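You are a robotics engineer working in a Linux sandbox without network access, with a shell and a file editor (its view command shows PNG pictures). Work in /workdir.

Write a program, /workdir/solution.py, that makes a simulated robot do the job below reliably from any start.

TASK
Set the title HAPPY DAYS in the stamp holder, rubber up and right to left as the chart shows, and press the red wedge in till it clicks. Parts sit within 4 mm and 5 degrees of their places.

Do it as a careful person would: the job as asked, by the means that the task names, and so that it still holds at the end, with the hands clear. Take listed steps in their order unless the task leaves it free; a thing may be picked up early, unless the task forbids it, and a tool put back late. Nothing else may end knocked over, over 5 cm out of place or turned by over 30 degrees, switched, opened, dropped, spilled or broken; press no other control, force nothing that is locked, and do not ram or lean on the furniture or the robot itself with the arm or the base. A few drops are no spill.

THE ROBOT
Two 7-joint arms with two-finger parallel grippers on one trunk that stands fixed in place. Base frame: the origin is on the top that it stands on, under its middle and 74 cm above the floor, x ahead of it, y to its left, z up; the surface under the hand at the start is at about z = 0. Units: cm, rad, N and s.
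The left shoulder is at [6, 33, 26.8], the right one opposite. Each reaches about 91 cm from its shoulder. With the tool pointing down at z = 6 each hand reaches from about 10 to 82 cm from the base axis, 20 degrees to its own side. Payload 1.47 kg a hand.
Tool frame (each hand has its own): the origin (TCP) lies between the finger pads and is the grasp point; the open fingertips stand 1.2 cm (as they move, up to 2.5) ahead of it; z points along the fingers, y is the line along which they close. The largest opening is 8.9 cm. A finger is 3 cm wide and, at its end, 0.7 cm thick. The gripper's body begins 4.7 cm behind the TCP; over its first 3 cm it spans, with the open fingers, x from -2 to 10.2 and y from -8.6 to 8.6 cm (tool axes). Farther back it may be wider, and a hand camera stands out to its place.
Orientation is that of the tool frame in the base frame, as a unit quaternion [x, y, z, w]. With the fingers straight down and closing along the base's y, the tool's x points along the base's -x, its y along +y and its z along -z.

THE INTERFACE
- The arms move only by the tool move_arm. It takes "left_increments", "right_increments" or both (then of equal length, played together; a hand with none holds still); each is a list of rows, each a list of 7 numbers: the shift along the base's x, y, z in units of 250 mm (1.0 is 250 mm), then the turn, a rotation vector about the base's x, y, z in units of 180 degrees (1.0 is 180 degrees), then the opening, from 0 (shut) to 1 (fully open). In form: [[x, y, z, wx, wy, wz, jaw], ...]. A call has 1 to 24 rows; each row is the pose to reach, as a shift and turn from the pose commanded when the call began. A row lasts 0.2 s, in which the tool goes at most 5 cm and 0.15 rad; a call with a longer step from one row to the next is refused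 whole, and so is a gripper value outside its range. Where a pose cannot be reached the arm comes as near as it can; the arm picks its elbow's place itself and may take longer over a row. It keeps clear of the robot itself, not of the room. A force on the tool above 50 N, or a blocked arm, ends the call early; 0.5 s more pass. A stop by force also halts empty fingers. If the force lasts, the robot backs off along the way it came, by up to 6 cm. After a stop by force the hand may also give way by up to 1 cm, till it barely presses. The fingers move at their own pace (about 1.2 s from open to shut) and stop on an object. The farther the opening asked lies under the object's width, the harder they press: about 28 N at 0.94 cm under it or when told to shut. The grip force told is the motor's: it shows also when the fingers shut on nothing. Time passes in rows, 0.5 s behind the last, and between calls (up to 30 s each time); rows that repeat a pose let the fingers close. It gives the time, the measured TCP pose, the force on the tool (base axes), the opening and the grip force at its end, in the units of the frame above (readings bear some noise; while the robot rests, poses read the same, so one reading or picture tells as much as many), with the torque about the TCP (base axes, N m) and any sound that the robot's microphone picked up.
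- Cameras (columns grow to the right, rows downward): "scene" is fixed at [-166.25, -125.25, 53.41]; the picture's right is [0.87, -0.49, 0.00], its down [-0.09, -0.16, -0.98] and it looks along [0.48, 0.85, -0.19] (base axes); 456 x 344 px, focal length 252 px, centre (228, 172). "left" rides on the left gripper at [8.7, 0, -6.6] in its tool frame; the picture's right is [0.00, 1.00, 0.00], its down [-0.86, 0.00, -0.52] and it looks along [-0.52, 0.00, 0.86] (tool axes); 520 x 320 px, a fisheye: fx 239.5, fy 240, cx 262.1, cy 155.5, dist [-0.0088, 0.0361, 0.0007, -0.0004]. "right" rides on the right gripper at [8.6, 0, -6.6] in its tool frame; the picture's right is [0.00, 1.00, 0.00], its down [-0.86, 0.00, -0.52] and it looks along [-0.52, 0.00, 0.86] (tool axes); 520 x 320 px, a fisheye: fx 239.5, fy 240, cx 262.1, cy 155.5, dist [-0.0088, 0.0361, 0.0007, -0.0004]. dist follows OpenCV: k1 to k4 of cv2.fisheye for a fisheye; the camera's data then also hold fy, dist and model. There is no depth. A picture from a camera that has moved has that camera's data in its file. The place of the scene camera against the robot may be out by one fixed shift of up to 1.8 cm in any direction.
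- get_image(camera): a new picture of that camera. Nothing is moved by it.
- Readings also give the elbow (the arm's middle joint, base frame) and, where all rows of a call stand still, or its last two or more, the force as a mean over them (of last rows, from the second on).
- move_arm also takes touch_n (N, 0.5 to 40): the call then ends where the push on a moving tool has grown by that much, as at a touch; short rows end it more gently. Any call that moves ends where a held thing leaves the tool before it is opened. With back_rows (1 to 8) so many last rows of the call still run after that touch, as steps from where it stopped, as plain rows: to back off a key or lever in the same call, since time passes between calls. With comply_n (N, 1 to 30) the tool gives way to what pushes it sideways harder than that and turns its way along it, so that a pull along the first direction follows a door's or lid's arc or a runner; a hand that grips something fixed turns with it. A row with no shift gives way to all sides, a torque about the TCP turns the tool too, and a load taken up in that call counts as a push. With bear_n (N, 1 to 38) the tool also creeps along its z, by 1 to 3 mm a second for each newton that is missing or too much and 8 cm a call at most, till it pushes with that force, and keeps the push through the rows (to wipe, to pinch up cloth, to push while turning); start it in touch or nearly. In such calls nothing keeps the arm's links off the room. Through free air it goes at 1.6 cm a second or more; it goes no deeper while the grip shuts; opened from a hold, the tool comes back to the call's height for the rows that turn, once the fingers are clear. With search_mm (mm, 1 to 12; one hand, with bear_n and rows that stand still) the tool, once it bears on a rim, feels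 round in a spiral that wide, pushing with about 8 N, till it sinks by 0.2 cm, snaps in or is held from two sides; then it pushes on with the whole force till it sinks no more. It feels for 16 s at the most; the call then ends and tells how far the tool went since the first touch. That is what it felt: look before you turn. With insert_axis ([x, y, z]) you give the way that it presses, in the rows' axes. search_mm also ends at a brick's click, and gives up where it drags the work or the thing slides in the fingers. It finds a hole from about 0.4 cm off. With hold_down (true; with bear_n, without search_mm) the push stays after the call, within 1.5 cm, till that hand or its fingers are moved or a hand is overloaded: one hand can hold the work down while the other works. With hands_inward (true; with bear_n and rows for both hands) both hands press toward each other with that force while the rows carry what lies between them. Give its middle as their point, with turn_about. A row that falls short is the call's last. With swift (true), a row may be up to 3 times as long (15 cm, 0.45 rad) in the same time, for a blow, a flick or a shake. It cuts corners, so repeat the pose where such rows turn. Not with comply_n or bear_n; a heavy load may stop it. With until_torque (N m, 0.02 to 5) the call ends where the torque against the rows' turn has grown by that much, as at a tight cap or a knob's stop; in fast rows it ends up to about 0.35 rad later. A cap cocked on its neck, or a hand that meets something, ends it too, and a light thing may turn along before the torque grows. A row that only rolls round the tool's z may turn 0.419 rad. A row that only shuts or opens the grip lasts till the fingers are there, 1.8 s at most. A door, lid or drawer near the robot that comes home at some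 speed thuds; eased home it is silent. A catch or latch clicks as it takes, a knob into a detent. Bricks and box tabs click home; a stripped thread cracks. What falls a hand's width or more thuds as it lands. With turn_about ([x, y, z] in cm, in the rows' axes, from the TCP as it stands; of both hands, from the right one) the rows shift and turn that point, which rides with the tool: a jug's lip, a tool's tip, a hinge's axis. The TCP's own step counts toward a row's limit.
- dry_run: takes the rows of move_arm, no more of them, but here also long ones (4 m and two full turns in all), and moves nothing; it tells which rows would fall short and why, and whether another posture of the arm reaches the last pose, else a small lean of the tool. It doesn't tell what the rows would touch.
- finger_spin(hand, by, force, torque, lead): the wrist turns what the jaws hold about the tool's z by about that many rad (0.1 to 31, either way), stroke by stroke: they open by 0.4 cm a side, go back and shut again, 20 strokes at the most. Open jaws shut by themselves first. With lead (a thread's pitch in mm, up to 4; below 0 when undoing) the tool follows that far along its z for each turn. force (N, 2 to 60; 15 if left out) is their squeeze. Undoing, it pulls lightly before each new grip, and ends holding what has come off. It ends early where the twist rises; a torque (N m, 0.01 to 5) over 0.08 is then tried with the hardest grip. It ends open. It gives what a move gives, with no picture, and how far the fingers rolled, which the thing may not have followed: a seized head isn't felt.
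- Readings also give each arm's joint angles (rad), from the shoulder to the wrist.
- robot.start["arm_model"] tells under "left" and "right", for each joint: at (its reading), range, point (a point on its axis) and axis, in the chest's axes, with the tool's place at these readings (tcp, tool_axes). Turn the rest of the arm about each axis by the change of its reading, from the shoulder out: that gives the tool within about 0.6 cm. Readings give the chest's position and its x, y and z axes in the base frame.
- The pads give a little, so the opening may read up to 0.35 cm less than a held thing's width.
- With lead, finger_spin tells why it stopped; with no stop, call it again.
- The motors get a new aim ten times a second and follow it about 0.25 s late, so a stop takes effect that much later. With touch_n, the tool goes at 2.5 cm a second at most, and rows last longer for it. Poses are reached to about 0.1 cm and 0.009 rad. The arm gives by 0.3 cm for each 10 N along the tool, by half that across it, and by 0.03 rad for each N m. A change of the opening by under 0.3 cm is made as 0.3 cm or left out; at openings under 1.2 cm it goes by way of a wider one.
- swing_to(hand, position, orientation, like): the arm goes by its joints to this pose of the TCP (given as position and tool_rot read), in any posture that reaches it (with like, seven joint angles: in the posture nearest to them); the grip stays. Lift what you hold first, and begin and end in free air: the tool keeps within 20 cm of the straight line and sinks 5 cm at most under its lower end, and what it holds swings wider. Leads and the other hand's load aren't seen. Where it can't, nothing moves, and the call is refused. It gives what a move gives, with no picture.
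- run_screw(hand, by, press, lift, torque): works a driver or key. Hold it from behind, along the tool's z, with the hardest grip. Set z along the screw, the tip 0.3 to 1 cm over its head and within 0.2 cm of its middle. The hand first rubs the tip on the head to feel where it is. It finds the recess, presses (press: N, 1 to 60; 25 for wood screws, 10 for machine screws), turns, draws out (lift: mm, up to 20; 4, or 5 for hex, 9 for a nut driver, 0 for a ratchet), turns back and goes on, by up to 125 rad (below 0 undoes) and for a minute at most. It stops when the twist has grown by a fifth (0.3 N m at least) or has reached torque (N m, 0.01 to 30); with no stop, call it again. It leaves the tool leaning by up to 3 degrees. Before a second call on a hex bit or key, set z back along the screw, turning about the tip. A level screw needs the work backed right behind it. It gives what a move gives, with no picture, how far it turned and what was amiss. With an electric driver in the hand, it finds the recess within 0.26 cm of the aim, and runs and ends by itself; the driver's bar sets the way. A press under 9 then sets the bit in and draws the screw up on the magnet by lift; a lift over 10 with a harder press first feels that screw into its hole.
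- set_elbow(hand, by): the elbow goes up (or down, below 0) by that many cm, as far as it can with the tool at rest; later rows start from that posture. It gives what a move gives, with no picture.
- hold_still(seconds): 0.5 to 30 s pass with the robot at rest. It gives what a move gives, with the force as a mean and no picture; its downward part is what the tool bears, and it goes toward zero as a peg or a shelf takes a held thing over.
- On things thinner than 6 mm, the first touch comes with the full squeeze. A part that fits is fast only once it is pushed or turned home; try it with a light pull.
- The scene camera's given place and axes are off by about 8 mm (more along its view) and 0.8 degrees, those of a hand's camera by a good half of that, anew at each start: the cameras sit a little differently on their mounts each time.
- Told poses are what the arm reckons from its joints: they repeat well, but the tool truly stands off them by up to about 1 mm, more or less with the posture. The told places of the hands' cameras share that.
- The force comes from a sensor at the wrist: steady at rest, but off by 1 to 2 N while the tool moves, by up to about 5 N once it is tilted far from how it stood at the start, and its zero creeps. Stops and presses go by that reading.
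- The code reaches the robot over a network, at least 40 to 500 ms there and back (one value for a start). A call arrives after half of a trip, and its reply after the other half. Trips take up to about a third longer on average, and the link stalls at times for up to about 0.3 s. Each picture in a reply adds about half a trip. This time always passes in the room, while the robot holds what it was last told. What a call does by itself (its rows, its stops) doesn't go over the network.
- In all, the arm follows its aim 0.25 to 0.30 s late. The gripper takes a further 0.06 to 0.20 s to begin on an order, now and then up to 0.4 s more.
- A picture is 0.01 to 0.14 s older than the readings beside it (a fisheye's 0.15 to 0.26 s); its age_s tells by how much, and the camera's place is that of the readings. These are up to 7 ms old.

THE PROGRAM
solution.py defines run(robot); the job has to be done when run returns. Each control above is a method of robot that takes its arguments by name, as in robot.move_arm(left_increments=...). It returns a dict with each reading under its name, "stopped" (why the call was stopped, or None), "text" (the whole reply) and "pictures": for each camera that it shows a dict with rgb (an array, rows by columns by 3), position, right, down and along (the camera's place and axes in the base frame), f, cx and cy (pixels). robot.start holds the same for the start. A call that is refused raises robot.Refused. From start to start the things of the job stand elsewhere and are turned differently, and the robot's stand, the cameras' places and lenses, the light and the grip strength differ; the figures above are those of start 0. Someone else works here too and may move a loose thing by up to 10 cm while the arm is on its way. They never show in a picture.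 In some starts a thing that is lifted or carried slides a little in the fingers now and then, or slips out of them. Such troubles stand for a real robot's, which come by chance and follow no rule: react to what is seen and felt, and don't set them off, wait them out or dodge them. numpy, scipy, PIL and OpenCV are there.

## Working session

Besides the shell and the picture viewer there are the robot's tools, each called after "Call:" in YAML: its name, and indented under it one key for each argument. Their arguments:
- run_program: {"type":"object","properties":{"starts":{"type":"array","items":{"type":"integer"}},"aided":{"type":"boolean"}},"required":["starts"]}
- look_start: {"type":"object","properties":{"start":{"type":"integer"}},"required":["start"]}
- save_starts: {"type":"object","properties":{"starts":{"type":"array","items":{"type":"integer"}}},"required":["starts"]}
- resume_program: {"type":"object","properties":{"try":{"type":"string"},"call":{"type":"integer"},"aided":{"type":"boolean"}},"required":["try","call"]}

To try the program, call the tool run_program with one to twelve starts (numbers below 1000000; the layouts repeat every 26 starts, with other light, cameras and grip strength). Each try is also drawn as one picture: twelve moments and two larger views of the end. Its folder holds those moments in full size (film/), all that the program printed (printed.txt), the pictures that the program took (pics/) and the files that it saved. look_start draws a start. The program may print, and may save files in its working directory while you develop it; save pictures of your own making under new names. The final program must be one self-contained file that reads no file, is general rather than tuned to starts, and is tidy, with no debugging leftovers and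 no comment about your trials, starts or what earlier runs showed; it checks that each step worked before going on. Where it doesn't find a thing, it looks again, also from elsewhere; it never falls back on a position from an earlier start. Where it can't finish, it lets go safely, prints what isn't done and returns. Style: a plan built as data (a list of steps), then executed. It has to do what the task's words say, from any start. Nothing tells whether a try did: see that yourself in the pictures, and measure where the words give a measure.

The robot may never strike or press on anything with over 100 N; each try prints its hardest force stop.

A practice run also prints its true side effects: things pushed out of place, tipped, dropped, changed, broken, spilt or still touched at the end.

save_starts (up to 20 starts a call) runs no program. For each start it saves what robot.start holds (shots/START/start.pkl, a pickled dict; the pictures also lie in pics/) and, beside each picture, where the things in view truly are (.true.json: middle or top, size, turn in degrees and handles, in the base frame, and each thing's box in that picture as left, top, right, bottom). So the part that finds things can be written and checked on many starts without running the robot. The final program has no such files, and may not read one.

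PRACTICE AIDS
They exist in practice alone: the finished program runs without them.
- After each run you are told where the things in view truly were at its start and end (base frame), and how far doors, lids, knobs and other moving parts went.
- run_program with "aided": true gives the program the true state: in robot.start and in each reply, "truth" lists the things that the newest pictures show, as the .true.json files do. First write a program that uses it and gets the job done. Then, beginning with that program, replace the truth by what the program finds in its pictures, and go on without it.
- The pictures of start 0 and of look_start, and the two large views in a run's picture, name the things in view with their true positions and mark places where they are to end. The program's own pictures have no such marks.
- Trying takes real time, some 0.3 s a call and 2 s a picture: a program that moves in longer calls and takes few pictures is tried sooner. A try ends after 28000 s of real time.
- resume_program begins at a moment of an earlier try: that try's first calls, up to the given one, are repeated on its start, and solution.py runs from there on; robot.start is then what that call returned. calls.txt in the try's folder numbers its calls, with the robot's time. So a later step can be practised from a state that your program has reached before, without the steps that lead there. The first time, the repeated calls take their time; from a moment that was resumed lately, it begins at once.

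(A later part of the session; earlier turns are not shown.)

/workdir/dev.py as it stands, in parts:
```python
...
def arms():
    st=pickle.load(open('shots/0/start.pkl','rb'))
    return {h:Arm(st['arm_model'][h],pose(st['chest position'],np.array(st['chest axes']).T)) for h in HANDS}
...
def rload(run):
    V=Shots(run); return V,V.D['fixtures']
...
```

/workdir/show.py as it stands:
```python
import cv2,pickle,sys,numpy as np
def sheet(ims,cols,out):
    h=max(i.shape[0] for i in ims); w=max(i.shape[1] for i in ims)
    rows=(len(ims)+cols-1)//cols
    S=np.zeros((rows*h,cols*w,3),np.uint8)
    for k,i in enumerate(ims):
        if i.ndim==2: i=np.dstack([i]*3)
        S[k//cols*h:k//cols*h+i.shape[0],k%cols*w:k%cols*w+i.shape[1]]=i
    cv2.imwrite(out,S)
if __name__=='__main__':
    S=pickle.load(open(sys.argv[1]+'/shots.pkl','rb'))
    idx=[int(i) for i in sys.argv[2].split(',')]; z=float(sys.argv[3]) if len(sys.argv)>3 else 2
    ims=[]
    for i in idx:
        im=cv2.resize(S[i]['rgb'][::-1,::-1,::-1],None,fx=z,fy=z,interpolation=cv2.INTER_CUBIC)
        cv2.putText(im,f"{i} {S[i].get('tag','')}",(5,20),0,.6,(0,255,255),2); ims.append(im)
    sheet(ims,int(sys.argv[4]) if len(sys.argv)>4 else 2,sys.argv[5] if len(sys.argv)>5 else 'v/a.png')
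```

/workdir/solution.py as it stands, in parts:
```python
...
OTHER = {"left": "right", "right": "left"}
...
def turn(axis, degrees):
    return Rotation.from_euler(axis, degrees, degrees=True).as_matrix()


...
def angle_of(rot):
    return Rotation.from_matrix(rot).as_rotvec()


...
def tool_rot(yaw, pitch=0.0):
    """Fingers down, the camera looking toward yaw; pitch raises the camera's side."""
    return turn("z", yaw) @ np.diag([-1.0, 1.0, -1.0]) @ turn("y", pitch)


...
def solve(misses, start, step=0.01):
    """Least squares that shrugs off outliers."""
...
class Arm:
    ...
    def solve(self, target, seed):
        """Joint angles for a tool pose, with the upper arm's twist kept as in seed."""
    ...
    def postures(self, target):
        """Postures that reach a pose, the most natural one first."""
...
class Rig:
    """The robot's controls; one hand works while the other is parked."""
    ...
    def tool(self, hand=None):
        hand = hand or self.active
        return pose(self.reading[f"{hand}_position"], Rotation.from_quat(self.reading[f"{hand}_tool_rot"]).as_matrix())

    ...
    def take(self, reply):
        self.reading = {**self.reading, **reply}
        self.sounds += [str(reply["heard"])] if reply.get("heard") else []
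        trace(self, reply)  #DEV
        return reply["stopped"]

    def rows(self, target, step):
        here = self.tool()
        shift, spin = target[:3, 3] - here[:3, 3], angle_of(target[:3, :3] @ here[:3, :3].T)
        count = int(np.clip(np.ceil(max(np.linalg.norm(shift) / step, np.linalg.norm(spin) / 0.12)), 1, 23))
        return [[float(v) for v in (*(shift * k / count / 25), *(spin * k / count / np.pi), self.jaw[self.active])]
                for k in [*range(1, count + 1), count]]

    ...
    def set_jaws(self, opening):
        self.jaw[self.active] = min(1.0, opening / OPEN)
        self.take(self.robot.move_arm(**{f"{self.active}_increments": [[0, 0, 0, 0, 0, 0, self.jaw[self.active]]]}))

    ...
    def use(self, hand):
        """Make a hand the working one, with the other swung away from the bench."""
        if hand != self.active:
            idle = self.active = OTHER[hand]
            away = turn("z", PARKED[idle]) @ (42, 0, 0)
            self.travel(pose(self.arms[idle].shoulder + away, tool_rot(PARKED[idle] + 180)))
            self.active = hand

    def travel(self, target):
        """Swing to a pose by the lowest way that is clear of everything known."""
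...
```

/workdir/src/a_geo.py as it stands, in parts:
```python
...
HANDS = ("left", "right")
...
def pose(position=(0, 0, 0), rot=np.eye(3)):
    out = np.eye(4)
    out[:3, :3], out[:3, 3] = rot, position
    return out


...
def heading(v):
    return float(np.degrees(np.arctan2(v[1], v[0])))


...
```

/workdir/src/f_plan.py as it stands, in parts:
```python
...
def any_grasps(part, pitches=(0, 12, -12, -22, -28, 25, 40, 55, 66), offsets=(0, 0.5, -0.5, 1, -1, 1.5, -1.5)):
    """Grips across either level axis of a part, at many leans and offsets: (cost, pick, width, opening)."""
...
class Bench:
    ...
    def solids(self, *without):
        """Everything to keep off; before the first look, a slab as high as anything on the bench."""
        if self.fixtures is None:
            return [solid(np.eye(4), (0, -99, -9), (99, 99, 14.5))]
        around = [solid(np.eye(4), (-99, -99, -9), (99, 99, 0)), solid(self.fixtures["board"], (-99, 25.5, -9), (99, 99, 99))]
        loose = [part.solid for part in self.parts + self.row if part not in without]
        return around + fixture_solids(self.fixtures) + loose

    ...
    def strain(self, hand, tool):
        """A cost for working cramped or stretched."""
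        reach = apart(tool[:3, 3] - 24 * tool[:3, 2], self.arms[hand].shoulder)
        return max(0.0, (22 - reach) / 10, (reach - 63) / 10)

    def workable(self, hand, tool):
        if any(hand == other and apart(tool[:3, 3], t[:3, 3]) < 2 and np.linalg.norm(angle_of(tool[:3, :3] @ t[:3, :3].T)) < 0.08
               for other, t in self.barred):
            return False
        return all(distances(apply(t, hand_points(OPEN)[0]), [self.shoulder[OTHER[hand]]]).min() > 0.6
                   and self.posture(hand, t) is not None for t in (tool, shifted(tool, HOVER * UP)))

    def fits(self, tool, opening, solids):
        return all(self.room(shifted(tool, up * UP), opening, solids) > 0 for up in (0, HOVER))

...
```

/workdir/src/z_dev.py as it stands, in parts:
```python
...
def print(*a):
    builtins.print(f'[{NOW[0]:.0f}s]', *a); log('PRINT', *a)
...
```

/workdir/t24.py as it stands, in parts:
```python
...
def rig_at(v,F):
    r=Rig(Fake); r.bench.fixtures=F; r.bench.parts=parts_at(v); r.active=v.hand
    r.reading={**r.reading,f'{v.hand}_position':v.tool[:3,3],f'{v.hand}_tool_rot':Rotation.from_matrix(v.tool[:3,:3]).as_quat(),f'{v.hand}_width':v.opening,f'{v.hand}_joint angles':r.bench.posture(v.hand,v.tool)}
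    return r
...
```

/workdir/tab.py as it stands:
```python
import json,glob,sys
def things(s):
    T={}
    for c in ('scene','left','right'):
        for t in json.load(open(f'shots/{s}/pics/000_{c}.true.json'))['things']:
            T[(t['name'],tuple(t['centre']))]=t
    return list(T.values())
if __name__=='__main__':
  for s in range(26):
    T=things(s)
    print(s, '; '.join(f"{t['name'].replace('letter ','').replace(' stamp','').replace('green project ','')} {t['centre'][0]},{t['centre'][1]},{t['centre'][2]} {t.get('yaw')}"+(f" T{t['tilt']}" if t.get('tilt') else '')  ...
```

View /workdir/runs/016_start5/film.png

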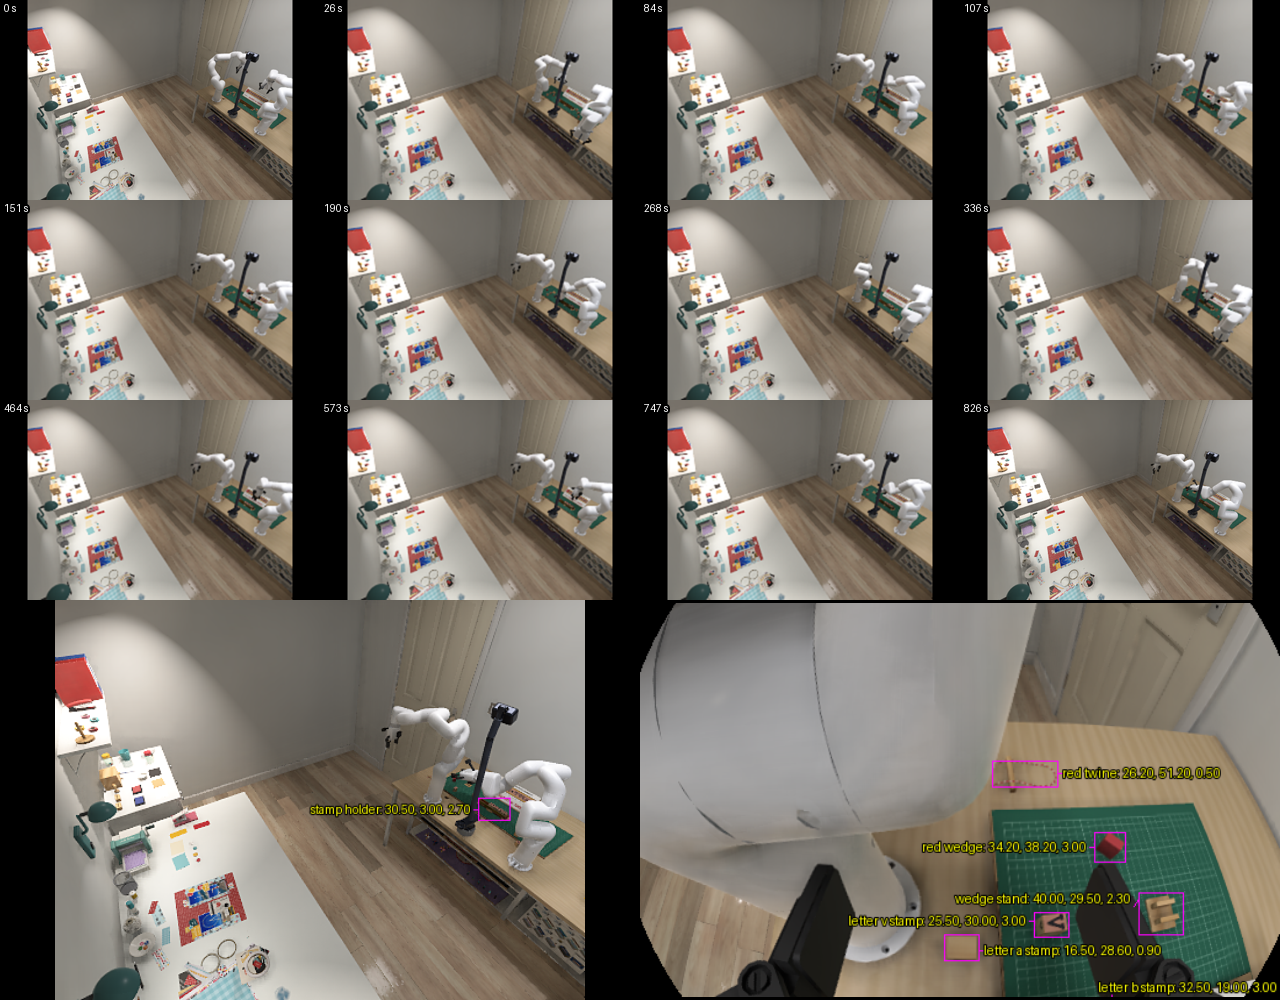

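```bash
cd /workdir && ls -d runs/*start5 runs/*start31 2>/dev/null; for r in runs/*start5; do echo $r; grep -E "PICK \?|PRINT|END" $r/log.txt 2>/dev/null | cut -c1-200 | head -8; done; python3 tab.py 2>&1 | cut -c1-260 | head -40; cat t15.py; cat t24.py; cat t31.py
```

```text
runs/013_start5
runs/016_start5
runs/013_start5
runs/016_start5
[276s #33] PRINT Y: it is no longer where it was seen
[387s #45] PICK ? right [16.67 28.6   0.9 ] w 2.4 open 3.6 pitch -12 goal [30.6 25.   2.3]
[444s #45] PRINT A: no clear way for the arm
[444s #45] PICK ? right [16.67 28.6   0.9 ] w 2.4 open 3.6 pitch 0 goal [30.6 25.   2.3]
[484s #45] PRINT A: no clear way for the arm
[484s #45] PICK ? right [16.67 28.6   0.9 ] w 3.3 open 4.5 pitch 66 goal [40.6 37.   2.3]
[501s #45] PRINT A: the arm was stopped on its way
[503s #45] PICK ? right [16.67 28.6   0.9 ] w 3.3 open 4.5 pitch 66 goal [40.6 37.   2.3]
0 h 32.5,9.5,3.0 -86.0; a 20.8,-24.0,3.0 82.0; p 21.4,-3.2,3.0 -83.0; p 32.5,-33.5,3.0 -83.0; y 22.1,-43.2,3.0 146.0; star 36.5,-1.6,3.0 5.0; d 33.1,-26.8,3.0 -110.0; a 28.8,9.1,3.0 171.0; y 33.4,17.2,3.0 -172.0; s 17.8,-37.2,1.6 -110.0; red wedge 40.0,14.5,3.
1 h 33.8,24.5,3.0 134.0; a 24.8,-10.2,3.0 8.0; p 15.8,22.2,1.6 116.0; p 32.5,-18.5,3.0 -83.0; y 28.6,-30.1,3.0 141.0; star 41.5,24.0,3.0 77.0; d 36.3,-11.9,3.0 58.0; a 27.3,24.8,3.0 -18.0; y 35.0,33.3,3.0 -69.0; s 18.4,-16.8,1.6 161.0; red wedge 45.1,27.2,3.0 
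2 h 32.5,14.5,3.0 -86.0; a 22.0,-11.4,3.0 37.0; p 24.3,5.7,3.0 -112.0; p 32.5,-28.5,3.0 -83.0; y 18.7,-33.7,1.6 -59.0; star 46.5,11.6,3.0 7.0; d 32.5,-23.0,3.0 -96.0; a 20.6,12.2,3.0 89.0; y 34.0,19.3,3.0 24.0; s 22.6,-28.9,3.0 120.0; red wedge 45.1,24.0,3.0 1
3 h 32.5,24.5,3.0 -86.0; a 20.7,-8.1,3.0 -128.0; p 17.9,15.8,1.6 23.0; p 32.5,-18.5,3.0 -83.0; y 23.8,-29.3,3.0 -15.0; star 39.5,22.0,3.0 -86.0; d 32.5,-13.0,3.0 -96.0; a 18.7,21.1,1.6 131.0; y 32.5,30.0,3.0 -83.0; s 17.4,-17.2,1.6 -79.0; red wedge 34.1,37.1,3
4 h 32.5,24.5,3.0 -86.0; a 23.5,-12.6,3.0 22.0; p 22.8,14.0,3.0 -62.0; p 32.5,-18.5,3.0 -83.0; y 17.2,-29.1,0.9 115.0 T90; star 44.9,22.0,3.0 42.0; d 35.1,-13.5,3.0 -69.0; a 28.2,25.4,3.0 30.0; y 35.2,32.5,3.0 48.0; s 19.0,-20.4,1.6 -28.0; red wedge 46.1,28.0,
5 h 32.5,24.5,3.0 -86.0; a 28.4,-15.8,3.0 58.0; p 25.7,12.0,3.0 73.0; p 32.5,-18.5,3.0 -83.0; y 16.8,-24.5,1.6 147.0; star 42.5,24.3,3.0 -32.0; d 32.3,-11.2,3.0 164.0; a 16.5,28.6,0.9 -2.0 T90; y 32.5,30.0,3.0 -83.0; s 22.6,-19.8,3.0 -176.0; red wedge 34.2,38.
6 h 34.3,14.1,3.0 41.0; a 16.3,-23.5,1.6 11.0; p 24.1,8.1,3.0 45.0; p 32.5,-28.5,3.0 -83.0; y 16.0,-29.5,0.9 168.0 T90; star 45.8,11.5,3.0 -94.0; d 33.0,-24.2,3.0 -85.0; a 25.5,14.5,3.0 -90.0; y 35.6,19.2,3.0 31.0; s 25.0,-27.0,3.0 80.0; red wedge 45.1,25.2,3.
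7 h 34.1,13.0,3.0 -6.0; a 24.0,-22.0,3.0 29.0; p 15.8,10.7,0.9 59.0 T90; p 32.5,-28.5,3.0 -83.0; y 23.7,-35.7,3.0 164.0; star 39.9,10.2,3.0 15.0; d 36.9,-21.0,3.0 31.0; a 20.8,16.3,3.0 -45.0; y 33.7,24.4,3.0 -43.0; s 17.9,-31.9,1.2 100.0 T90; red wedge 43.7,25
8 h 32.5,9.5,3.0 -86.0; a 18.3,-22.7,1.6 -178.0; p 28.3,2.0,3.0 42.0; p 32.5,-33.5,3.0 -83.0; y 25.4,-41.3,3.0 -137.0; star 35.1,-3.4,3.0 -154.0; d 32.5,-28.0,3.0 -96.0; a 28.7,9.4,3.0 -5.0; y 33.5,18.8,3.0 81.0; s 21.7,-29.6,3.0 143.0; red wedge 38.7,11.6,3.0
9 h 32.5,24.5,3.0 -86.0; a 17.3,-18.7,1.2 109.0 T90; p 22.3,16.4,3.0 -126.0; p 32.5,-18.5,3.0 -83.0; y 19.3,-29.7,1.6 -178.0; star 36.7,15.7,3.0 -118.0; d 34.7,-12.6,3.0 179.0; a 28.6,23.3,3.0 -177.0; y 33.3,34.7,3.0 -146.0; s 23.2,-21.4,3.0 -166.0; red wedge 
10 h 27.5,19.5,3.0 -86.0; a 12.7,-13.8,1.6 -140.0; p 17.3,13.5,3.0 149.0; p 27.5,-23.5,3.0 -83.0; y 20.6,-35.0,3.0 110.0; star 38.7,17.6,3.0 -14.0; d 28.4,-19.6,3.0 71.0; a 23.3,19.1,3.0 12.0; y 27.6,27.7,3.0 158.0; s 11.5,-22.2,0.9 60.0 T90; red wedge 34.0,28
11 h 32.5,24.5,3.0 -86.0; a 22.2,-2.0,3.0 54.0; p 16.0,12.3,1.6 -140.0; p 32.5,-18.5,3.0 -83.0; y 17.0,-20.7,1.6 86.0; star 40.6,21.1,3.0 -124.0; d 32.5,-13.0,3.0 -96.0; a 17.7,24.5,1.6 47.0; y 32.5,30.0,3.0 -83.0; s 22.5,-18.3,3.0 -171.0; red wedge 36.5,26.5,
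12 h 32.5,29.5,3.0 -86.0; a 22.6,-9.4,3.0 -31.0; p 18.2,23.7,1.6 -126.0; p 32.5,-13.5,3.0 -83.0; y 15.8,-19.6,1.6 36.0; star 40.0,22.1,3.0 -20.0; d 32.5,-8.0,3.0 -96.0; a 18.2,32.6,1.6 106.0; y 34.5,38.4,3.0 -149.0; s 26.1,-16.7,3.0 -81.0; red wedge 45.0,35.0,
13 h 32.5,19.5,3.0 -86.0; a 17.4,-18.3,1.6 -165.0; p 23.4,18.0,3.0 92.0; p 32.8,-21.6,3.0 -66.0; y 17.0,-25.8,0.9 -85.0 T90; star 38.6,11.9,3.0 30.0; d 32.5,-18.0,3.0 -96.0; a 18.6,20.6,1.6 -146.0; y 32.5,25.0,3.0 -83.0; s 23.4,-19.8,3.0 -49.0; red wedge 35.8,
14 h 34.6,13.9,3.0 -70.0; a 20.7,-25.8,3.0 134.0; p 25.4,6.1,3.0 -179.0; p 32.5,-28.5,3.0 -83.0; y 21.7,-36.2,3.0 -86.0; star 40.7,6.0,3.0 -123.0; d 36.2,-19.3,3.0 135.0; a 19.1,17.1,1.6 83.0; y 36.6,26.0,3.0 2.0; s 22.5,-30.3,3.0 -165.0; red wedge 40.1,23.4,3
15 h 32.5,29.5,3.0 -86.0; a 17.1,2.3,1.2 -61.0 T90; p 22.2,13.7,3.0 -51.0; p 35.2,-11.4,3.0 65.0; y 17.4,-15.8,1.6 -86.0; star 41.9,24.8,3.0 14.0; d 36.4,0.1,3.0 66.0; a 17.7,26.8,1.6 130.0; y 32.5,35.0,3.0 -83.0; s 25.5,-13.5,3.0 -93.0; red wedge 40.0,34.5,3.
16 h 32.5,14.5,3.0 -86.0; a 25.1,-18.7,3.0 126.0; p 21.1,7.8,3.0 -150.0; p 32.5,-28.5,3.0 -83.0; y 16.8,-29.0,0.9 170.0 T90; star 41.4,14.4,3.0 87.0; d 35.8,-15.4,3.0 -119.0; a 17.7,16.2,1.6 -164.0; y 34.5,24.8,3.0 142.0; s 24.8,-25.9,3.0 -116.0; red wedge 43.
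17 h 27.5,19.5,3.0 -86.0; a 12.6,-11.0,1.6 -137.0; p 18.8,4.6,3.0 168.0; p 27.5,-23.5,3.0 -83.0; y 20.3,-32.2,3.0 -118.0; star 33.2,9.3,3.0 -55.0; d 29.7,-16.2,3.0 60.0; a 13.0,16.7,1.6 105.0; y 28.7,25.2,3.0 90.0; s 15.8,-22.9,3.0 -5.0; red wedge 33.7,19.8,2.
18 h 32.5,9.5,3.0 -86.0; a 25.8,-16.1,3.0 -86.0; p 19.0,6.3,1.6 109.0; p 32.5,-34.9,3.0 -26.0; y 21.5,-37.3,3.0 63.0; star 41.7,2.8,3.0 161.0; d 36.0,-22.9,3.0 -158.0; a 26.7,11.1,3.0 166.0; y 37.1,22.0,3.0 -101.0; s 26.2,-28.4,3.0 -157.0; red wedge 44.3,14.6,
19 h 32.5,19.5,3.0 -86.0; a 19.2,-14.2,1.6 174.0; p 18.9,6.2,1.6 -52.0; p 33.2,-22.9,3.0 -74.0; y 21.2,-27.2,3.0 -11.0; star 41.0,18.4,3.0 -48.0; d 35.9,-15.1,3.0 -134.0; a 16.9,22.8,1.6 1.0; y 32.5,25.0,3.0 -83.0; s 27.8,-21.8,3.0 -99.0; red wedge 40.0,24.5,3
20 h 32.5,19.5,3.0 -86.0; a 25.4,-16.1,3.0 -51.0; p 15.8,15.1,1.6 -42.0; p 32.5,-23.5,3.0 -83.0; y 17.9,-26.2,1.6 -169.0; star 40.4,13.4,3.0 77.0; d 32.5,-18.0,3.0 -96.0; a 17.3,20.1,1.6 128.0; y 32.5,25.0,3.0 -83.0; s 27.2,-20.5,3.0 5.0; red wedge 35.5,29.1,3
21 h 32.5,14.5,3.0 -86.0; a 25.2,-15.1,3.0 153.0; p 16.6,10.7,1.2 113.0 T90; p 32.5,-28.5,3.0 -83.0; y 23.6,-33.2,3.0 -19.0; star 39.5,12.0,3.0 -86.0; d 32.5,-23.0,3.0 -96.0; a 16.7,14.3,0.9 -20.0 T90; y 32.5,20.0,3.0 -83.0; s 21.0,-27.6,3.0 39.0; red wedge 34
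22 h 27.5,24.5,3.0 -86.0; a 19.3,-5.1,3.0 -82.0; p 16.0,13.0,3.0 -71.0; p 29.3,-17.4,3.0 -29.0; y 20.5,-24.0,3.0 -93.0; star 31.4,20.0,3.0 -142.0; d 27.5,-13.0,3.0 -96.0; a 15.7,21.3,3.0 105.0; y 29.5,31.7,3.0 106.0; s 11.7,-20.2,1.2 -87.0 T90; red wedge 39.1,
23 h 34.4,24.1,3.0 -82.0; p 25.3,20.3,3.0 -120.0; p 32.5,-18.5,3.0 -83.0; y 18.8,-24.8,1.6 -17.0; star 38.2,19.6,3.0 94.0; d 32.5,-13.0,3.0 -96.0; y 35.3,36.2,3.0 169.0; s 17.9,-17.8,1.6 63.0; red wedge 44.3,26.5,3.0 -161.0; stamp chart 48.5,3.0,7.8 -90.0; wed
24 h 32.5,29.5,3.0 -86.0; a 22.1,-5.4,3.0 143.0; p 22.6,23.2,3.0 17.0; p 32.5,-13.5,3.0 -83.0; y 28.6,-20.5,3.0 92.0; star 39.5,27.0,3.0 -86.0; d 35.3,-1.5,3.0 -2.0; a 18.2,27.2,1.6 68.0; y 35.2,36.9,3.0 127.0; s 21.1,-15.5,3.0 87.0; red wedge 40.5,40.2,3.0 32
25 h 32.5,24.5,3.0 -86.0; a 15.7,-13.6,1.6 129.0; p 28.6,19.0,3.0 161.0; p 32.5,-18.5,3.0 -83.0; y 23.3,-28.1,3.0 179.0; star 45.0,25.0,3.0 91.0; d 32.5,-13.0,3.0 -96.0; a 18.9,25.4,1.6 87.0; y 37.1,35.4,3.0 171.0; s 18.8,-17.9,1.6 21.0; red wedge 41.2,26.6,3.
from dev import *
ks=[int(a) for a in sys.argv[1:]] or range(26)
for k in ks:
    f=f'cache/013_start{k}_all.pkl'
    if os.path.exists(f):
        b=Bench(arms()); b.fixtures,P=pickle.load(open(f,'rb')); b.parts=[Part(*p) for p in P]
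        need=list(TITLE)
        for p in b.parts:
            if p.name in need: need.remove(p.name)
        for p in b.parts:
            if p.name=='?': p.name=need.pop(0)
    else: b=layout(k)
    out=[]; act='right'; t0=time.time()
    for name in [*TITLE,'wedge']:
        for n in range(4):
            c=[p for p in b.parts if p.name==name]
            if not c: out.append(name+':none'); b.row.append(Part(name,slot_pose(b.fixtures['holder'],len(b.row)))); break
            m=next(filter(None,(b.to_row(p,act) for p in c)),None)
            if m:
                b.parts.remove(m.part); b.row.append(Part(name,slot_pose(b.fixtures['holder'],len(b.row)))); act=m.hand; out.append(act[0]+('!' if m.opening-m.width<1 else '')); break
            m=next(filter(None,(b.to_spot(p,act) for p in c)),None)
            if not m:
                out.append(f'FAIL {name} {c[0].at}'); b.parts.remove(c[0]); b.row.append(Part(name,slot_pose(b.fixtures['holder'],len(b.row)))); break
            tilt=lambda T:np.degrees(np.arcsin(T[2,0]))
            out.append(f'({name}{m.hand[0]} w{m.width} p{tilt(m.pick):.0f}>{tilt(m.place):.0f} r{b.room(m.pick,m.opening,b.solids(m.part)):.2f} {m.goal[0,3]:.0f},{m.goal[1,3]:.0f})'); m.part.pose=m.goal; act=m.hand
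    print(k,'%.0fs'%(time.time()-t0),' '.join(out),flush=True)
from dev import *
class Fake:
    start=pickle.load(open('shots/0/start.pkl','rb'))
def rig_at(v,F):
    r=Rig(Fake); r.bench.fixtures=F; r.bench.parts=parts_at(v); r.active=v.hand
    r.reading={**r.reading,f'{v.hand}_position':v.tool[:3,3],f'{v.hand}_tool_rot':Rotation.from_matrix(v.tool[:3,:3]).as_quat(),f'{v.hand}_width':v.opening,f'{v.hand}_joint angles':r.bench.posture(v.hand,v.tool)}
    return r
if __name__=='__main__':
    V,F=rload('014_start17')
    r=rig_at(V[17],F); print(r.tool(),r.reading['right_joint angles'])
    t=pose(r.arms['right'].shoulder+turn('z',-165)@(42,0,0),tool_rot(15)); q=r.bench.posture('right',t); print(q)
    a=r.reading['right_joint angles']
    for qq in np.linspace(a,q,12):
        T=r.arms['right'].forward(qq)[0]; print(T[:3,3],r.bench.room(T,8.9,r.bench.solids()),r.bench.room(T,8.9,[r.bench.shoulder['left']]))
    for h in (13,17,21,26,32): print(h,r.arms['right'].solve(raised(r.tool(),h),a))
from dev import *
import re
A=arms(); B=Bench(A)
def feat(h,q,w):
    T,P,_=A[h].forward(q); pts=apply(T,hand_points(round(w,1))[0]); o=A[OTHER[h]].shoulder
    d=np.hypot(*(pts[:,:2]-o[:2]).T); z=pts[:,2]
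    return [round(float(d[m].min()),1) if m.any() else 99 for m in (z<19,(z>=19)&(z<34),z>=34)]+[round(apart(P[k],o),1) for k in (5,6)]+[round(apart(P[5],(0,0)),1),round(float(np.hypot(*pts[:,:2].T).min()),1)]
ok=[];bad=set()
for d in [d for a in sys.argv[1:] for d in glob.glob(f'runs/{a}*')]:
    for l in open(d+'/log.txt'):
        m=re.search(r'\] (\w+) ([lr]) \[.* w ([\d.]+) q (\[[^]]*\])',l)
        if m:
            h={'l':'left','r':'right'}[m[2]]; w=float(m[3])
            if m[1]=='travel': ok.append((h[0],*feat(h,np.array(eval(m[4])),w)))
        m=re.search(r'refused.*moved (\[[^]]*\]) (-?\d+) \[([^]]*)\] (.*)',l)
        if m: q=np.array(m[3].split(),float); bad.add((d[5:],h[0],m[1],*feat(h,q,w),float(q[6]),(re.findall('would meet [^;]*',m[4])+[''])[0]))
for b in sorted(bad): print(*b)
for h in 'lr':
    o=np.array([x[1:] for x in ok if x[0]==h]); print(h,np.sort(o,0)[[0,2,5]].tolist())
```

```bash
cd /workdir && cat dev.py | head -80; cat > t32.py <<'E'
from t24 import *
V,F=rload('016_start5')
r=rig_at(V[45],F); b=r.bench
p=[p for p in b.parts if p.name=='?']; print([(q.at,q.pose[:3,2]) for q in p])
p=p[0]; S=b.solids(p)
print(r.arms['left'].range)
for cost,pick,w,o in sorted(any_grasps(p),key=lambda g:g[0]):
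    if o-w>1 and b.fits(pick,o,S):
        ws=[b.workable(h,pick) for h in HANDS]
        if cost<2.2: print(round(cost,2),w,'pitch',round(np.degrees(np.arcsin(pick[2,0]))),'yaw',round(heading(pick[:3,1])-90),pick[:3,3],dict(zip(HANDS,ws)),[round(b.strain(h,pick),2) for h in HANDS])
E
python3 t32.py | head -60
```

```text
import pickle,glob,time,json,sys,os
LAST={}
def log(*a,quiet=False):
    if not quiet: print(*a)
for f in ['a_geo','b_kin','c_shapes','c_glyphs','d_view','e_scene','f_plan','g_rig','h_job']:
    if os.path.exists(f'/workdir/src/{f}.py'): exec(compile(open(f'/workdir/src/{f}.py').read(),f'src/{f}.py','exec'))
from show import sheet
np.set_printoptions(precision=2,suppress=True,linewidth=200)
def load(run,tags=None):
    S=pickle.load(open(f'runs/{run}'+'/shots.pkl','rb')); V=[]
    for p in S:
        if tags and not p['tag'].startswith(tags): continue
        v=View(p,p['hand'],p['tcp'] if isinstance(p['tcp'],np.ndarray) else pose(*p['tcp']),p['width']); v.tag=p['tag']; v.truth=p.get('truth') or []; v.p=p; V.append(v)
    return V
def short(n): return {'star stamp':'*','red wedge':'wedge'}.get(n) or (n.split()[1].upper() if n.startswith('letter') else n)
def rect(v,T,w,h,s):
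    u,y=np.meshgrid((np.arange(int(w*s))+.5)/s-w/2,h/2-(np.arange(int(h*s))+.5)/s)
    uv=v.project(apply(T,np.stack([u,y,0*u],-1)))
    return cv2.remap(v.rgb,uv,None,cv2.INTER_CUBIC)
def u8(a): return np.clip(a,0,255).astype(np.uint8)[...,::-1].copy()
def truth(V):
    T={}
    for v in V:
        for t in v.truth: T[(t['name'],tuple(t['centre']))]=t
    return list(T.values())
def calib(run,fresh=False):
    V=load(run); f=f'cache/{run}.pkl'
    if os.path.exists(f) and not fresh: M=pickle.load(open(f,'rb'))
    else:
        M=fit_mounts([v for v in V if v.tag=='ov']); pickle.dump(M,open(f,'wb'))
    for v in V: v.remount(M[v.hand])
    return V,M
RUNS=['013_start%d'%k for k in (2,4,5,6,7,9,10,13,15,16,22,25)]
def gridded(a,w,h,s,every=1):
    a=u8(a)
    for k in range(-int(w/2),int(w/2)+1,every):
        x=int((k+w/2)*s); cv2.line(a,(x,0),(x,8),(0,255,255),1); cv2.putText(a,str(k),(x-6,20),0,.35,(0,255,255),1)
    for k in range(-int(h/2),int(h/2)+1,every):
        y=int((h/2-k)*s); cv2.line(a,(0,y),(8,y),(0,255,255),1); cv2.putText(a,str(k),(10,y+4),0,.35,(0,255,255),1)
    return a
def draw(v,items,z=2,box=None,gain=1):
    """items: (pose, lines or points, colour); picture turned upright"""
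    im=cv2.resize(u8(v.rgb*gain),None,fx=z,fy=z,interpolation=cv2.INTER_CUBIC)
    for T,lines,col in items:
        if isinstance(lines,np.ndarray) and lines.ndim==2:
            for p in (v.project(apply(T,lines))+.5)*z-.5: cv2.circle(im,(int(round(p[0])),int(round(p[1]))),1,col,-1)
        else:
            for l in lines:
                p=(v.project(apply(T,np.linspace(l[0],l[1],12)))+.5)*z-.5
                cv2.polylines(im,[np.round(p*16).astype(np.int32)],False,col,1,cv2.LINE_AA,4)
    if box is not None:
        c=(v.project(np.array([box[0]],float))[0]+.5)*z
        im=cv2.getRectSubPix(im,(box[1],box[2]),(float(round(c[0])),float(round(c[1]))))
    return im[::-1,::-1].copy()
def scene(r):
    V,M=calib(r); f=f'cache/{r}_fix.pkl'
    if not os.path.exists(f): pickle.dump(find_fixtures([v for v in V if v.tag=='ov']),open(f,'wb'))
    F=pickle.load(open(f,'rb'))
    for v in V: v.screens=[(F['chart']@CHART_CARD[0],CHART_CARD[1])]
    return V,F
def near_truth(T,p,name=None):
    c=[t for t in T if (short(t['name']) in OUTLINES or t['name']=='red wedge') and name in (None,short(t['name']))]
    t=min(c,key=lambda t:np.linalg.norm(p-t['centre'])) if c else None
    return t if t and np.linalg.norm(p-t['centre'])<1.2 else None
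wrap=lambda a,m=360:(a+m/2)%m-m/2
ALL=RUNS+['010_start70','009_start44','006_start0']
def arms():
    st=pickle.load(open('shots/0/start.pkl','rb'))
    return {h:Arm(st['arm_model'][h],pose(st['chest position'],np.array(st['chest axes']).T)) for h in HANDS}
def layout(k,end=1):
    import tab
    return bench_of(tab.things(k),end)
def bench_of(T,end=1):
    b=Bench(arms()); off={'green project board':(0,0),'stamp holder':(-6.5,0),'stamp chart':(11.5,0),'wedge stand':(3,26.5)}
    c=[np.array(t['centre'][:2])-off[t['name']] for t in T if t['name'] in off][0]
    b.fixtures={n.split()[-1]:pose((*(c+o),1.4),turn('z',-90)) for n,o in off.items()}
    for t in T:
        n=short(t['name'])
        if n in OUTLINES or n=='wedge':
            R=turn('z',t['yaw']); z=np.mean(t['foot_top_z'])
[(array([16.62, 28.59,  0.9 ]), array([-1.  ,  0.07, -0.  ]))]
[[-3.05  3.05]
 [-2.02  2.06]
 [-3.05  3.05]
 [-0.05  3.16]
 [-3.05  3.05]
 [-1.66  3.11]
 [-3.05  3.05]]
0.2 2.4 pitch -12 yaw -184 [17.14 28.56  3.  ] {'left': False, 'right': True} [0.52, 0.03]
0.3 2.4 pitch -12 yaw -184 [17.64 28.52  3.  ] {'left': False, 'right': True} [0.47, 0.04]
0.3 2.4 pitch -12 yaw -184 [16.64 28.59  3.  ] {'left': False, 'right': True} [0.57, 0.02]
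0.35 2.4 pitch 0 yaw -184 [18.12 28.49  2.79] {'left': False, 'right': True} [0.91, 0.0]
0.4 2.4 pitch -12 yaw -184 [16.14 28.63  3.  ] {'left': False, 'right': True} [0.62, 0.01]
0.54 2.4 pitch -12 yaw -184 [17.14 28.56  3.5 ] {'left': False, 'right': True} [0.52, 0.03]
0.62 2.4 pitch -12 yaw -184 [15.64 28.66  3.  ] {'left': False, 'right': True} [0.66, 0.0]
0.65 2.4 pitch -12 yaw -184 [18.13 28.49  3.  ] {'left': False, 'right': True} [0.42, 0.05]
0.77 2.4 pitch -12 yaw -184 [16.64 28.59  3.5 ] {'left': False, 'right': True} [0.57, 0.02]
1.07 2.4 pitch -12 yaw -184 [17.64 28.52  3.5 ] {'left': False, 'right': True} [0.47, 0.04]
1.14 2.4 pitch -12 yaw -184 [16.14 28.63  3.5 ] {'left': False, 'right': True} [0.62, 0.01]
1.2 2.4 pitch 0 yaw -184 [18.12 28.49  3.29] {'left': False, 'right': True} [0.91, 0.0]
1.41 2.4 pitch -12 yaw -184 [18.63 28.46  3.  ] {'left': False, 'right': True} [0.37, 0.06]
1.57 2.4 pitch -12 yaw -184 [15.64 28.66  3.5 ] {'left': False, 'right': True} [0.66, 0.0]
1.64 2.4 pitch -12 yaw -184 [18.13 28.49  3.5 ] {'left': False, 'right': True} [0.42, 0.05]
1.74 3.3 pitch 55 yaw -94 [16.52 27.09  2.88] {'left': False, 'right': True} [0.0, 0.0]
1.84 3.3 pitch 66 yaw -94 [16.5  26.86  2.62] {'left': False, 'right': False} [0.0, 0.0]
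1.93 2.4 pitch 40 yaw -4 [18.72 28.45  3.12] {'left': False, 'right': True} [0.0, 0.36]
1.96 2.4 pitch -22 yaw -184 [18.05 28.5   3.62] {'left': False, 'right': True} [0.04, 0.14]
2.15 2.4 pitch -12 yaw -184 [18.63 28.46  3.5 ] {'left': False, 'right': True} [0.37, 0.06]
```

```bash
cd /workdir && cat build.py && cat > exp_park.py <<'E'

def run(robot):
    import re
    rig = Rig(robot)
    out = open('park.txt', 'w')
    for idle, angles in (("left", (100, 125, 145, 160, 170)), ("right", (-165, -145, -125, -100))):
        hand = OTHER[idle]; side = 1 if idle == "left" else -1
        rig.active = None
        rig.use(hand)
        rig.travel(pose((32, side * 8, 24), tool_rot(180 - side * 30)))
        rig.set_jaws(3.6)
        for angle in angles:
          for reach in (42, 58):
            rig.active = idle
            t = pose(rig.arms[idle].shoulder + turn("z", angle) @ (reach, 0, 0), tool_rot(angle + 180))
            q = next(rig.arms[idle].postures(t), None)
            if q is None:
                q = np.array(rig.reading[f"{idle}_joint angles"]); q = rig.arms[idle].solve(t, q)
            try:
                rig.take(robot.swing_to(hand=idle, position=t[:3, 3].tolist(), like=q.tolist(), orientation=Rotation.from_matrix(t[:3, :3]).as_quat().tolist()))
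            except robot.Refused as e:
                out.write(f'{idle} {angle} refused {e}\n'); continue
            rig.active = hand
            res = []
            for head in (-90, -70, -50, -35, -20, -5, 10):
                d = turn("z", side * head)[:, 0]; here = rig.tool(); rows = []
                radii = [24, *np.arange(19, 8.4, -0.5)]
                for r in radii:
                    T = pose((*(rig.arms[idle].shoulder + r * d)[:2], 3), tool_rot(180 + side * max(head, -35)))
                    rows.append([*((T[:3, 3] - here[:3, 3]) / 25), *(angle_of(T[:3, :3] @ here[:3, :3].T) / np.pi), rig.jaw[hand]])
                text = robot.dry_run(**{f"{hand}_increments": [[float(v) for v in r] for r in rows]})["text"]
                m = re.search(r"row (\d+): ([^;]*)", text)
                res.append(f"{head}:{radii[int(m[1]) - 1] if m else 0}{'' if not m or 'other arm' in m[2] else '(' + m[2][-14:] + ')'}")
            out.write(f'{idle} {angle} r{reach} {np.round(rig.reading[idle + "_joint angles"], 1)} ' + ' '.join(res) + '\n'); out.flush()
E
python3 build.py && cat exp_park.py >> solution.py
```

```text
import sys
s=''.join(open(f'/workdir/src/{f}.py').read().rstrip('\n').lstrip('\n')+'\n\n\n' for f in ['a_geo','b_kin','c_shapes','c_glyphs','d_view','e_scene','f_plan','g_rig','h_job']).rstrip('\n')+'\n'
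if 'final' in sys.argv: s=''.join(l for l in s.splitlines(True) if '#DEV' not in l)
else: s+=open('/workdir/src/z_dev.py').read()
compile(s,'solution.py','exec'); open('/workdir/solution.py','w').write(s); print(len(s.splitlines()),'lines')
1813 lines
```

Call:
run_program:
  starts: [5]
  aided: true

```text
start 5: the program ran to its end; ended at 107 s after 158 calls; force stops 0; side effects: none; picture: runs/017_start5/film.png
truly, at the start (base frame, cm): letter h stamp middle [32.5, 24.5, 3.0], turned -86.0 degrees; letter a stamp middle [28.4, -15.8, 3.0], turned 58.0 degrees; letter p stamp middle [25.7, 12.0, 3.0], turned 73.0 degrees; letter p stamp middle [32.5, -18.5, 3.0], turned -83.0 degrees; letter y stamp middle [16.8, -24.5, 1.6], turned 147.0 degrees; star stamp middle [42.5, 24.3, 3.0], turned -32.0 degrees; letter d stamp middle [32.3, -11.2, 3.0], turned 164.0 degrees; letter a stamp middle [16.5, 28.6, 0.9], turned -2.0 degrees; letter y stamp middle [32.5, 30.0, 3.0], turned -83.0 degrees; letter s stamp middle [22.6, -19.8, 3.0], turned -176.0 degrees; red wedge middle [34.2, 38.2, 3.0], turned 47.0 degrees; stamp chart middle [48.5, 3.0, 7.8], turned -90.0 degrees; letter r stamp middle [39.5, -16.0, 3.0], turned -96.0 degrees; stamp holder middle [30.5, 3.0, 2.7], turned -90.0 degrees; green project board middle [37.0, 3.0, 1.2], turned -90.0 degrees; letter o stamp middle [32.5, -24.0, 3.0], turned -83.0 degrees
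truly, at the end (base frame, cm): letter h stamp middle [32.5, 24.5, 3.0], turned -86.0 degrees; letter a stamp middle [28.4, -15.8, 3.0], turned 58.0 degrees; letter p stamp middle [25.7, 12.0, 3.0], turned 73.0 degrees; letter p stamp middle [32.5, -18.5, 3.0], turned -83.0 degrees; letter y stamp middle [16.8, -24.5, 1.6], turned 147.0 degrees; star stamp middle [42.5, 24.3, 3.0], turned -32.0 degrees; letter d stamp middle [32.3, -11.2, 3.0], turned 164.0 degrees; letter a stamp middle [16.5, 28.6, 0.9], turned -2.0 degrees; letter y stamp middle [32.5, 30.0, 3.0], turned -83.0 degrees; letter s stamp middle [22.6, -19.8, 3.0], turned -176.0 degrees; red wedge middle [34.2, 38.2, 3.0], turned 47.0 degrees; letter r stamp middle [39.5, -16.0, 3.0], turned -96.0 degrees; stamp holder middle [30.5, 3.0, 2.7], turned -90.0 degrees; green project board middle [37.0, 3.0, 1.2], turned -90.0 degrees; letter o stamp middle [32.5, -24.0, 3.0], turned -83.0 degrees; stamp chart middle [48.5, 3.0, 7.8], turned -90.0 degrees
truly, parts that move: door lever turns from 0 (shut) to 40 (open) degrees: -0 at the start, -0 to -0 on the way, -0 at the end
```

```bash
cd /workdir && cat runs/017_start5/park.txt; python3 build.py
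```

```text
left 100 r42 [-1.7 -0.2 -0.1  2.1 -0.   1.2  0. ] -90:12.0(e robot's body) -70:11.0(e robot's body) -50:12.0(e robot's body) -35:13.5 -20:16.0 -5:17.5 10:24(m is stretched)
left 100 r58 [-1.7  0.4  0.   1.4 -0.   1.3  0. ] -90:12.0(e robot's body) -70:11.0(e robot's body) -50:12.0(e robot's body) -35:12.5 -20:15.0 -5:16.5 10:24(m is stretched)
left 125 r42 [-2.1 -0.2 -0.1  2.1 -0.   1.2  0. ] -90:12.0(e robot's body) -70:11.0 -50:12.0(e robot's body) -35:12.0(e robot's body) -20:12.0 -5:14.5 10:24(m is stretched)
left 125 r58 [-2.1  0.4 -0.1  1.5  0.   1.3 -0. ] -90:12.0(e robot's body) -70:11.0 -50:12.0(e robot's body) -35:12.0(e robot's body) -20:12.0 -5:14.0 10:24(m is stretched)
left 145 r42 [-2.5 -0.2 -0.1  2.1 -0.   1.2  0. ] -90:12.0(e robot's body) -70:11.0 -50:12.0(e robot's body) -35:12.0(e robot's body) -20:12.0(e robot's body) -5:12.5(e robot's body) 10:24(m is stretched)
left 145 r58 [-2.5  0.4  0.   1.5 -0.   1.3  0. ] -90:12.0(e robot's body) -70:11.0 -50:12.0(e robot's body) -35:12.0(e robot's body) -20:12.0(e robot's body) -5:12.5(e robot's body) 10:24(m is stretched)
left 160 r42 [-2.7 -0.2 -0.1  2.1 -0.   1.2  0. ] -90:12.0(e robot's body) -70:11.0 -50:12.0(e robot's body) -35:12.0(e robot's body) -20:12.0(e robot's body) -5:12.5(e robot's body) 10:24(m is stretched)
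left 160 r58 [-2.7  0.4 -0.1  1.4  0.   1.3 -0. ] -90:12.0(e robot's body) -70:11.0 -50:12.0(e robot's body) -35:12.0(e robot's body) -20:12.0(e robot's body) -5:12.5(e robot's body) 10:24(m is stretched)
left 170 r42 [-2.5 -0.2 -0.4  2.1 -0.1  1.2  0.1] -90:12.0(e robot's body) -70:11.0 -50:12.0(e robot's body) -35:12.0(e robot's body) -20:12.0(e robot's body) -5:12.5(e robot's body) 10:24(m is stretched)
left 170 r58 [-2.6  0.4 -0.4  1.4  0.2  1.3 -0.1] -90:12.0(e robot's body) -70:11.0 -50:12.0(e robot's body) -35:12.0(e robot's body) -20:12.0(e robot's body) -5:12.5(e robot's body) 10:24(m is stretched)
right -165 r42 [-2.8 -0.2 -0.1  2.1 -0.   1.2  0. ] -90:12.0(e robot's body) -70:11.0 -50:12.0(e robot's body) -35:12.0(e robot's body) -20:12.0(e robot's body) -5:12.5(e robot's body) 10:24(m is stretched)
right -165 r58 [-2.8  0.4 -0.1  1.5  0.   1.3 -0. ] -90:12.0(e robot's body) -70:11.0 -50:12.0(e robot's body) -35:12.0(e robot's body) -20:12.0(e robot's body) -5:12.5(e robot's body) 10:24(m is stretched)
right -145 r42 [-2.5 -0.2  0.   2.1  0.   1.2  0. ] -90:12.0(e robot's body) -70:11.0 -50:12.0(e robot's body) -35:12.0(e robot's body) -20:12.0(e robot's body) -5:12.5(e robot's body) 10:24(m is stretched)
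right -145 r58 [-2.5  0.4  0.   1.5 -0.   1.3  0. ] -90:12.0(e robot's body) -70:11.0 -50:12.0(e robot's body) -35:12.0(e robot's body) -20:12.0(e robot's body) -5:12.5(e robot's body) 10:24(m is stretched)
right -125 r42 [-2.1 -0.2 -0.1  2.1 -0.   1.2  0. ] -90:12.0(e robot's body) -70:11.0 -50:12.0(e robot's body) -35:12.0(e robot's body) -20:12.0 -5:14.5 10:24(m is stretched)
right -125 r58 [-2.1  0.4 -0.1  1.5  0.   1.3 -0. ] -90:12.0(e robot's body) -70:11.0 -50:12.0(e robot's body) -35:12.0(e robot's body) -20:12.0 -5:14.0 10:24(m is stretched)
right -100 r42 [-1.7 -0.2 -0.   2.1 -0.   1.2  0. ] -90:12.0(e robot's body) -70:11.0(e robot's body) -50:12.0(e robot's body) -35:13.5 -20:16.0 -5:17.0 10:24(m is stretched)
right -100 r58 [-1.7  0.4 -0.   1.5  0.   1.3  0. ] -90:12.0(e robot's body) -70:11.0(e robot's body) -50:12.0(e robot's body) -35:12.5 -20:15.0 -5:16.5 10:24(m is stretched)
1813 lines
```

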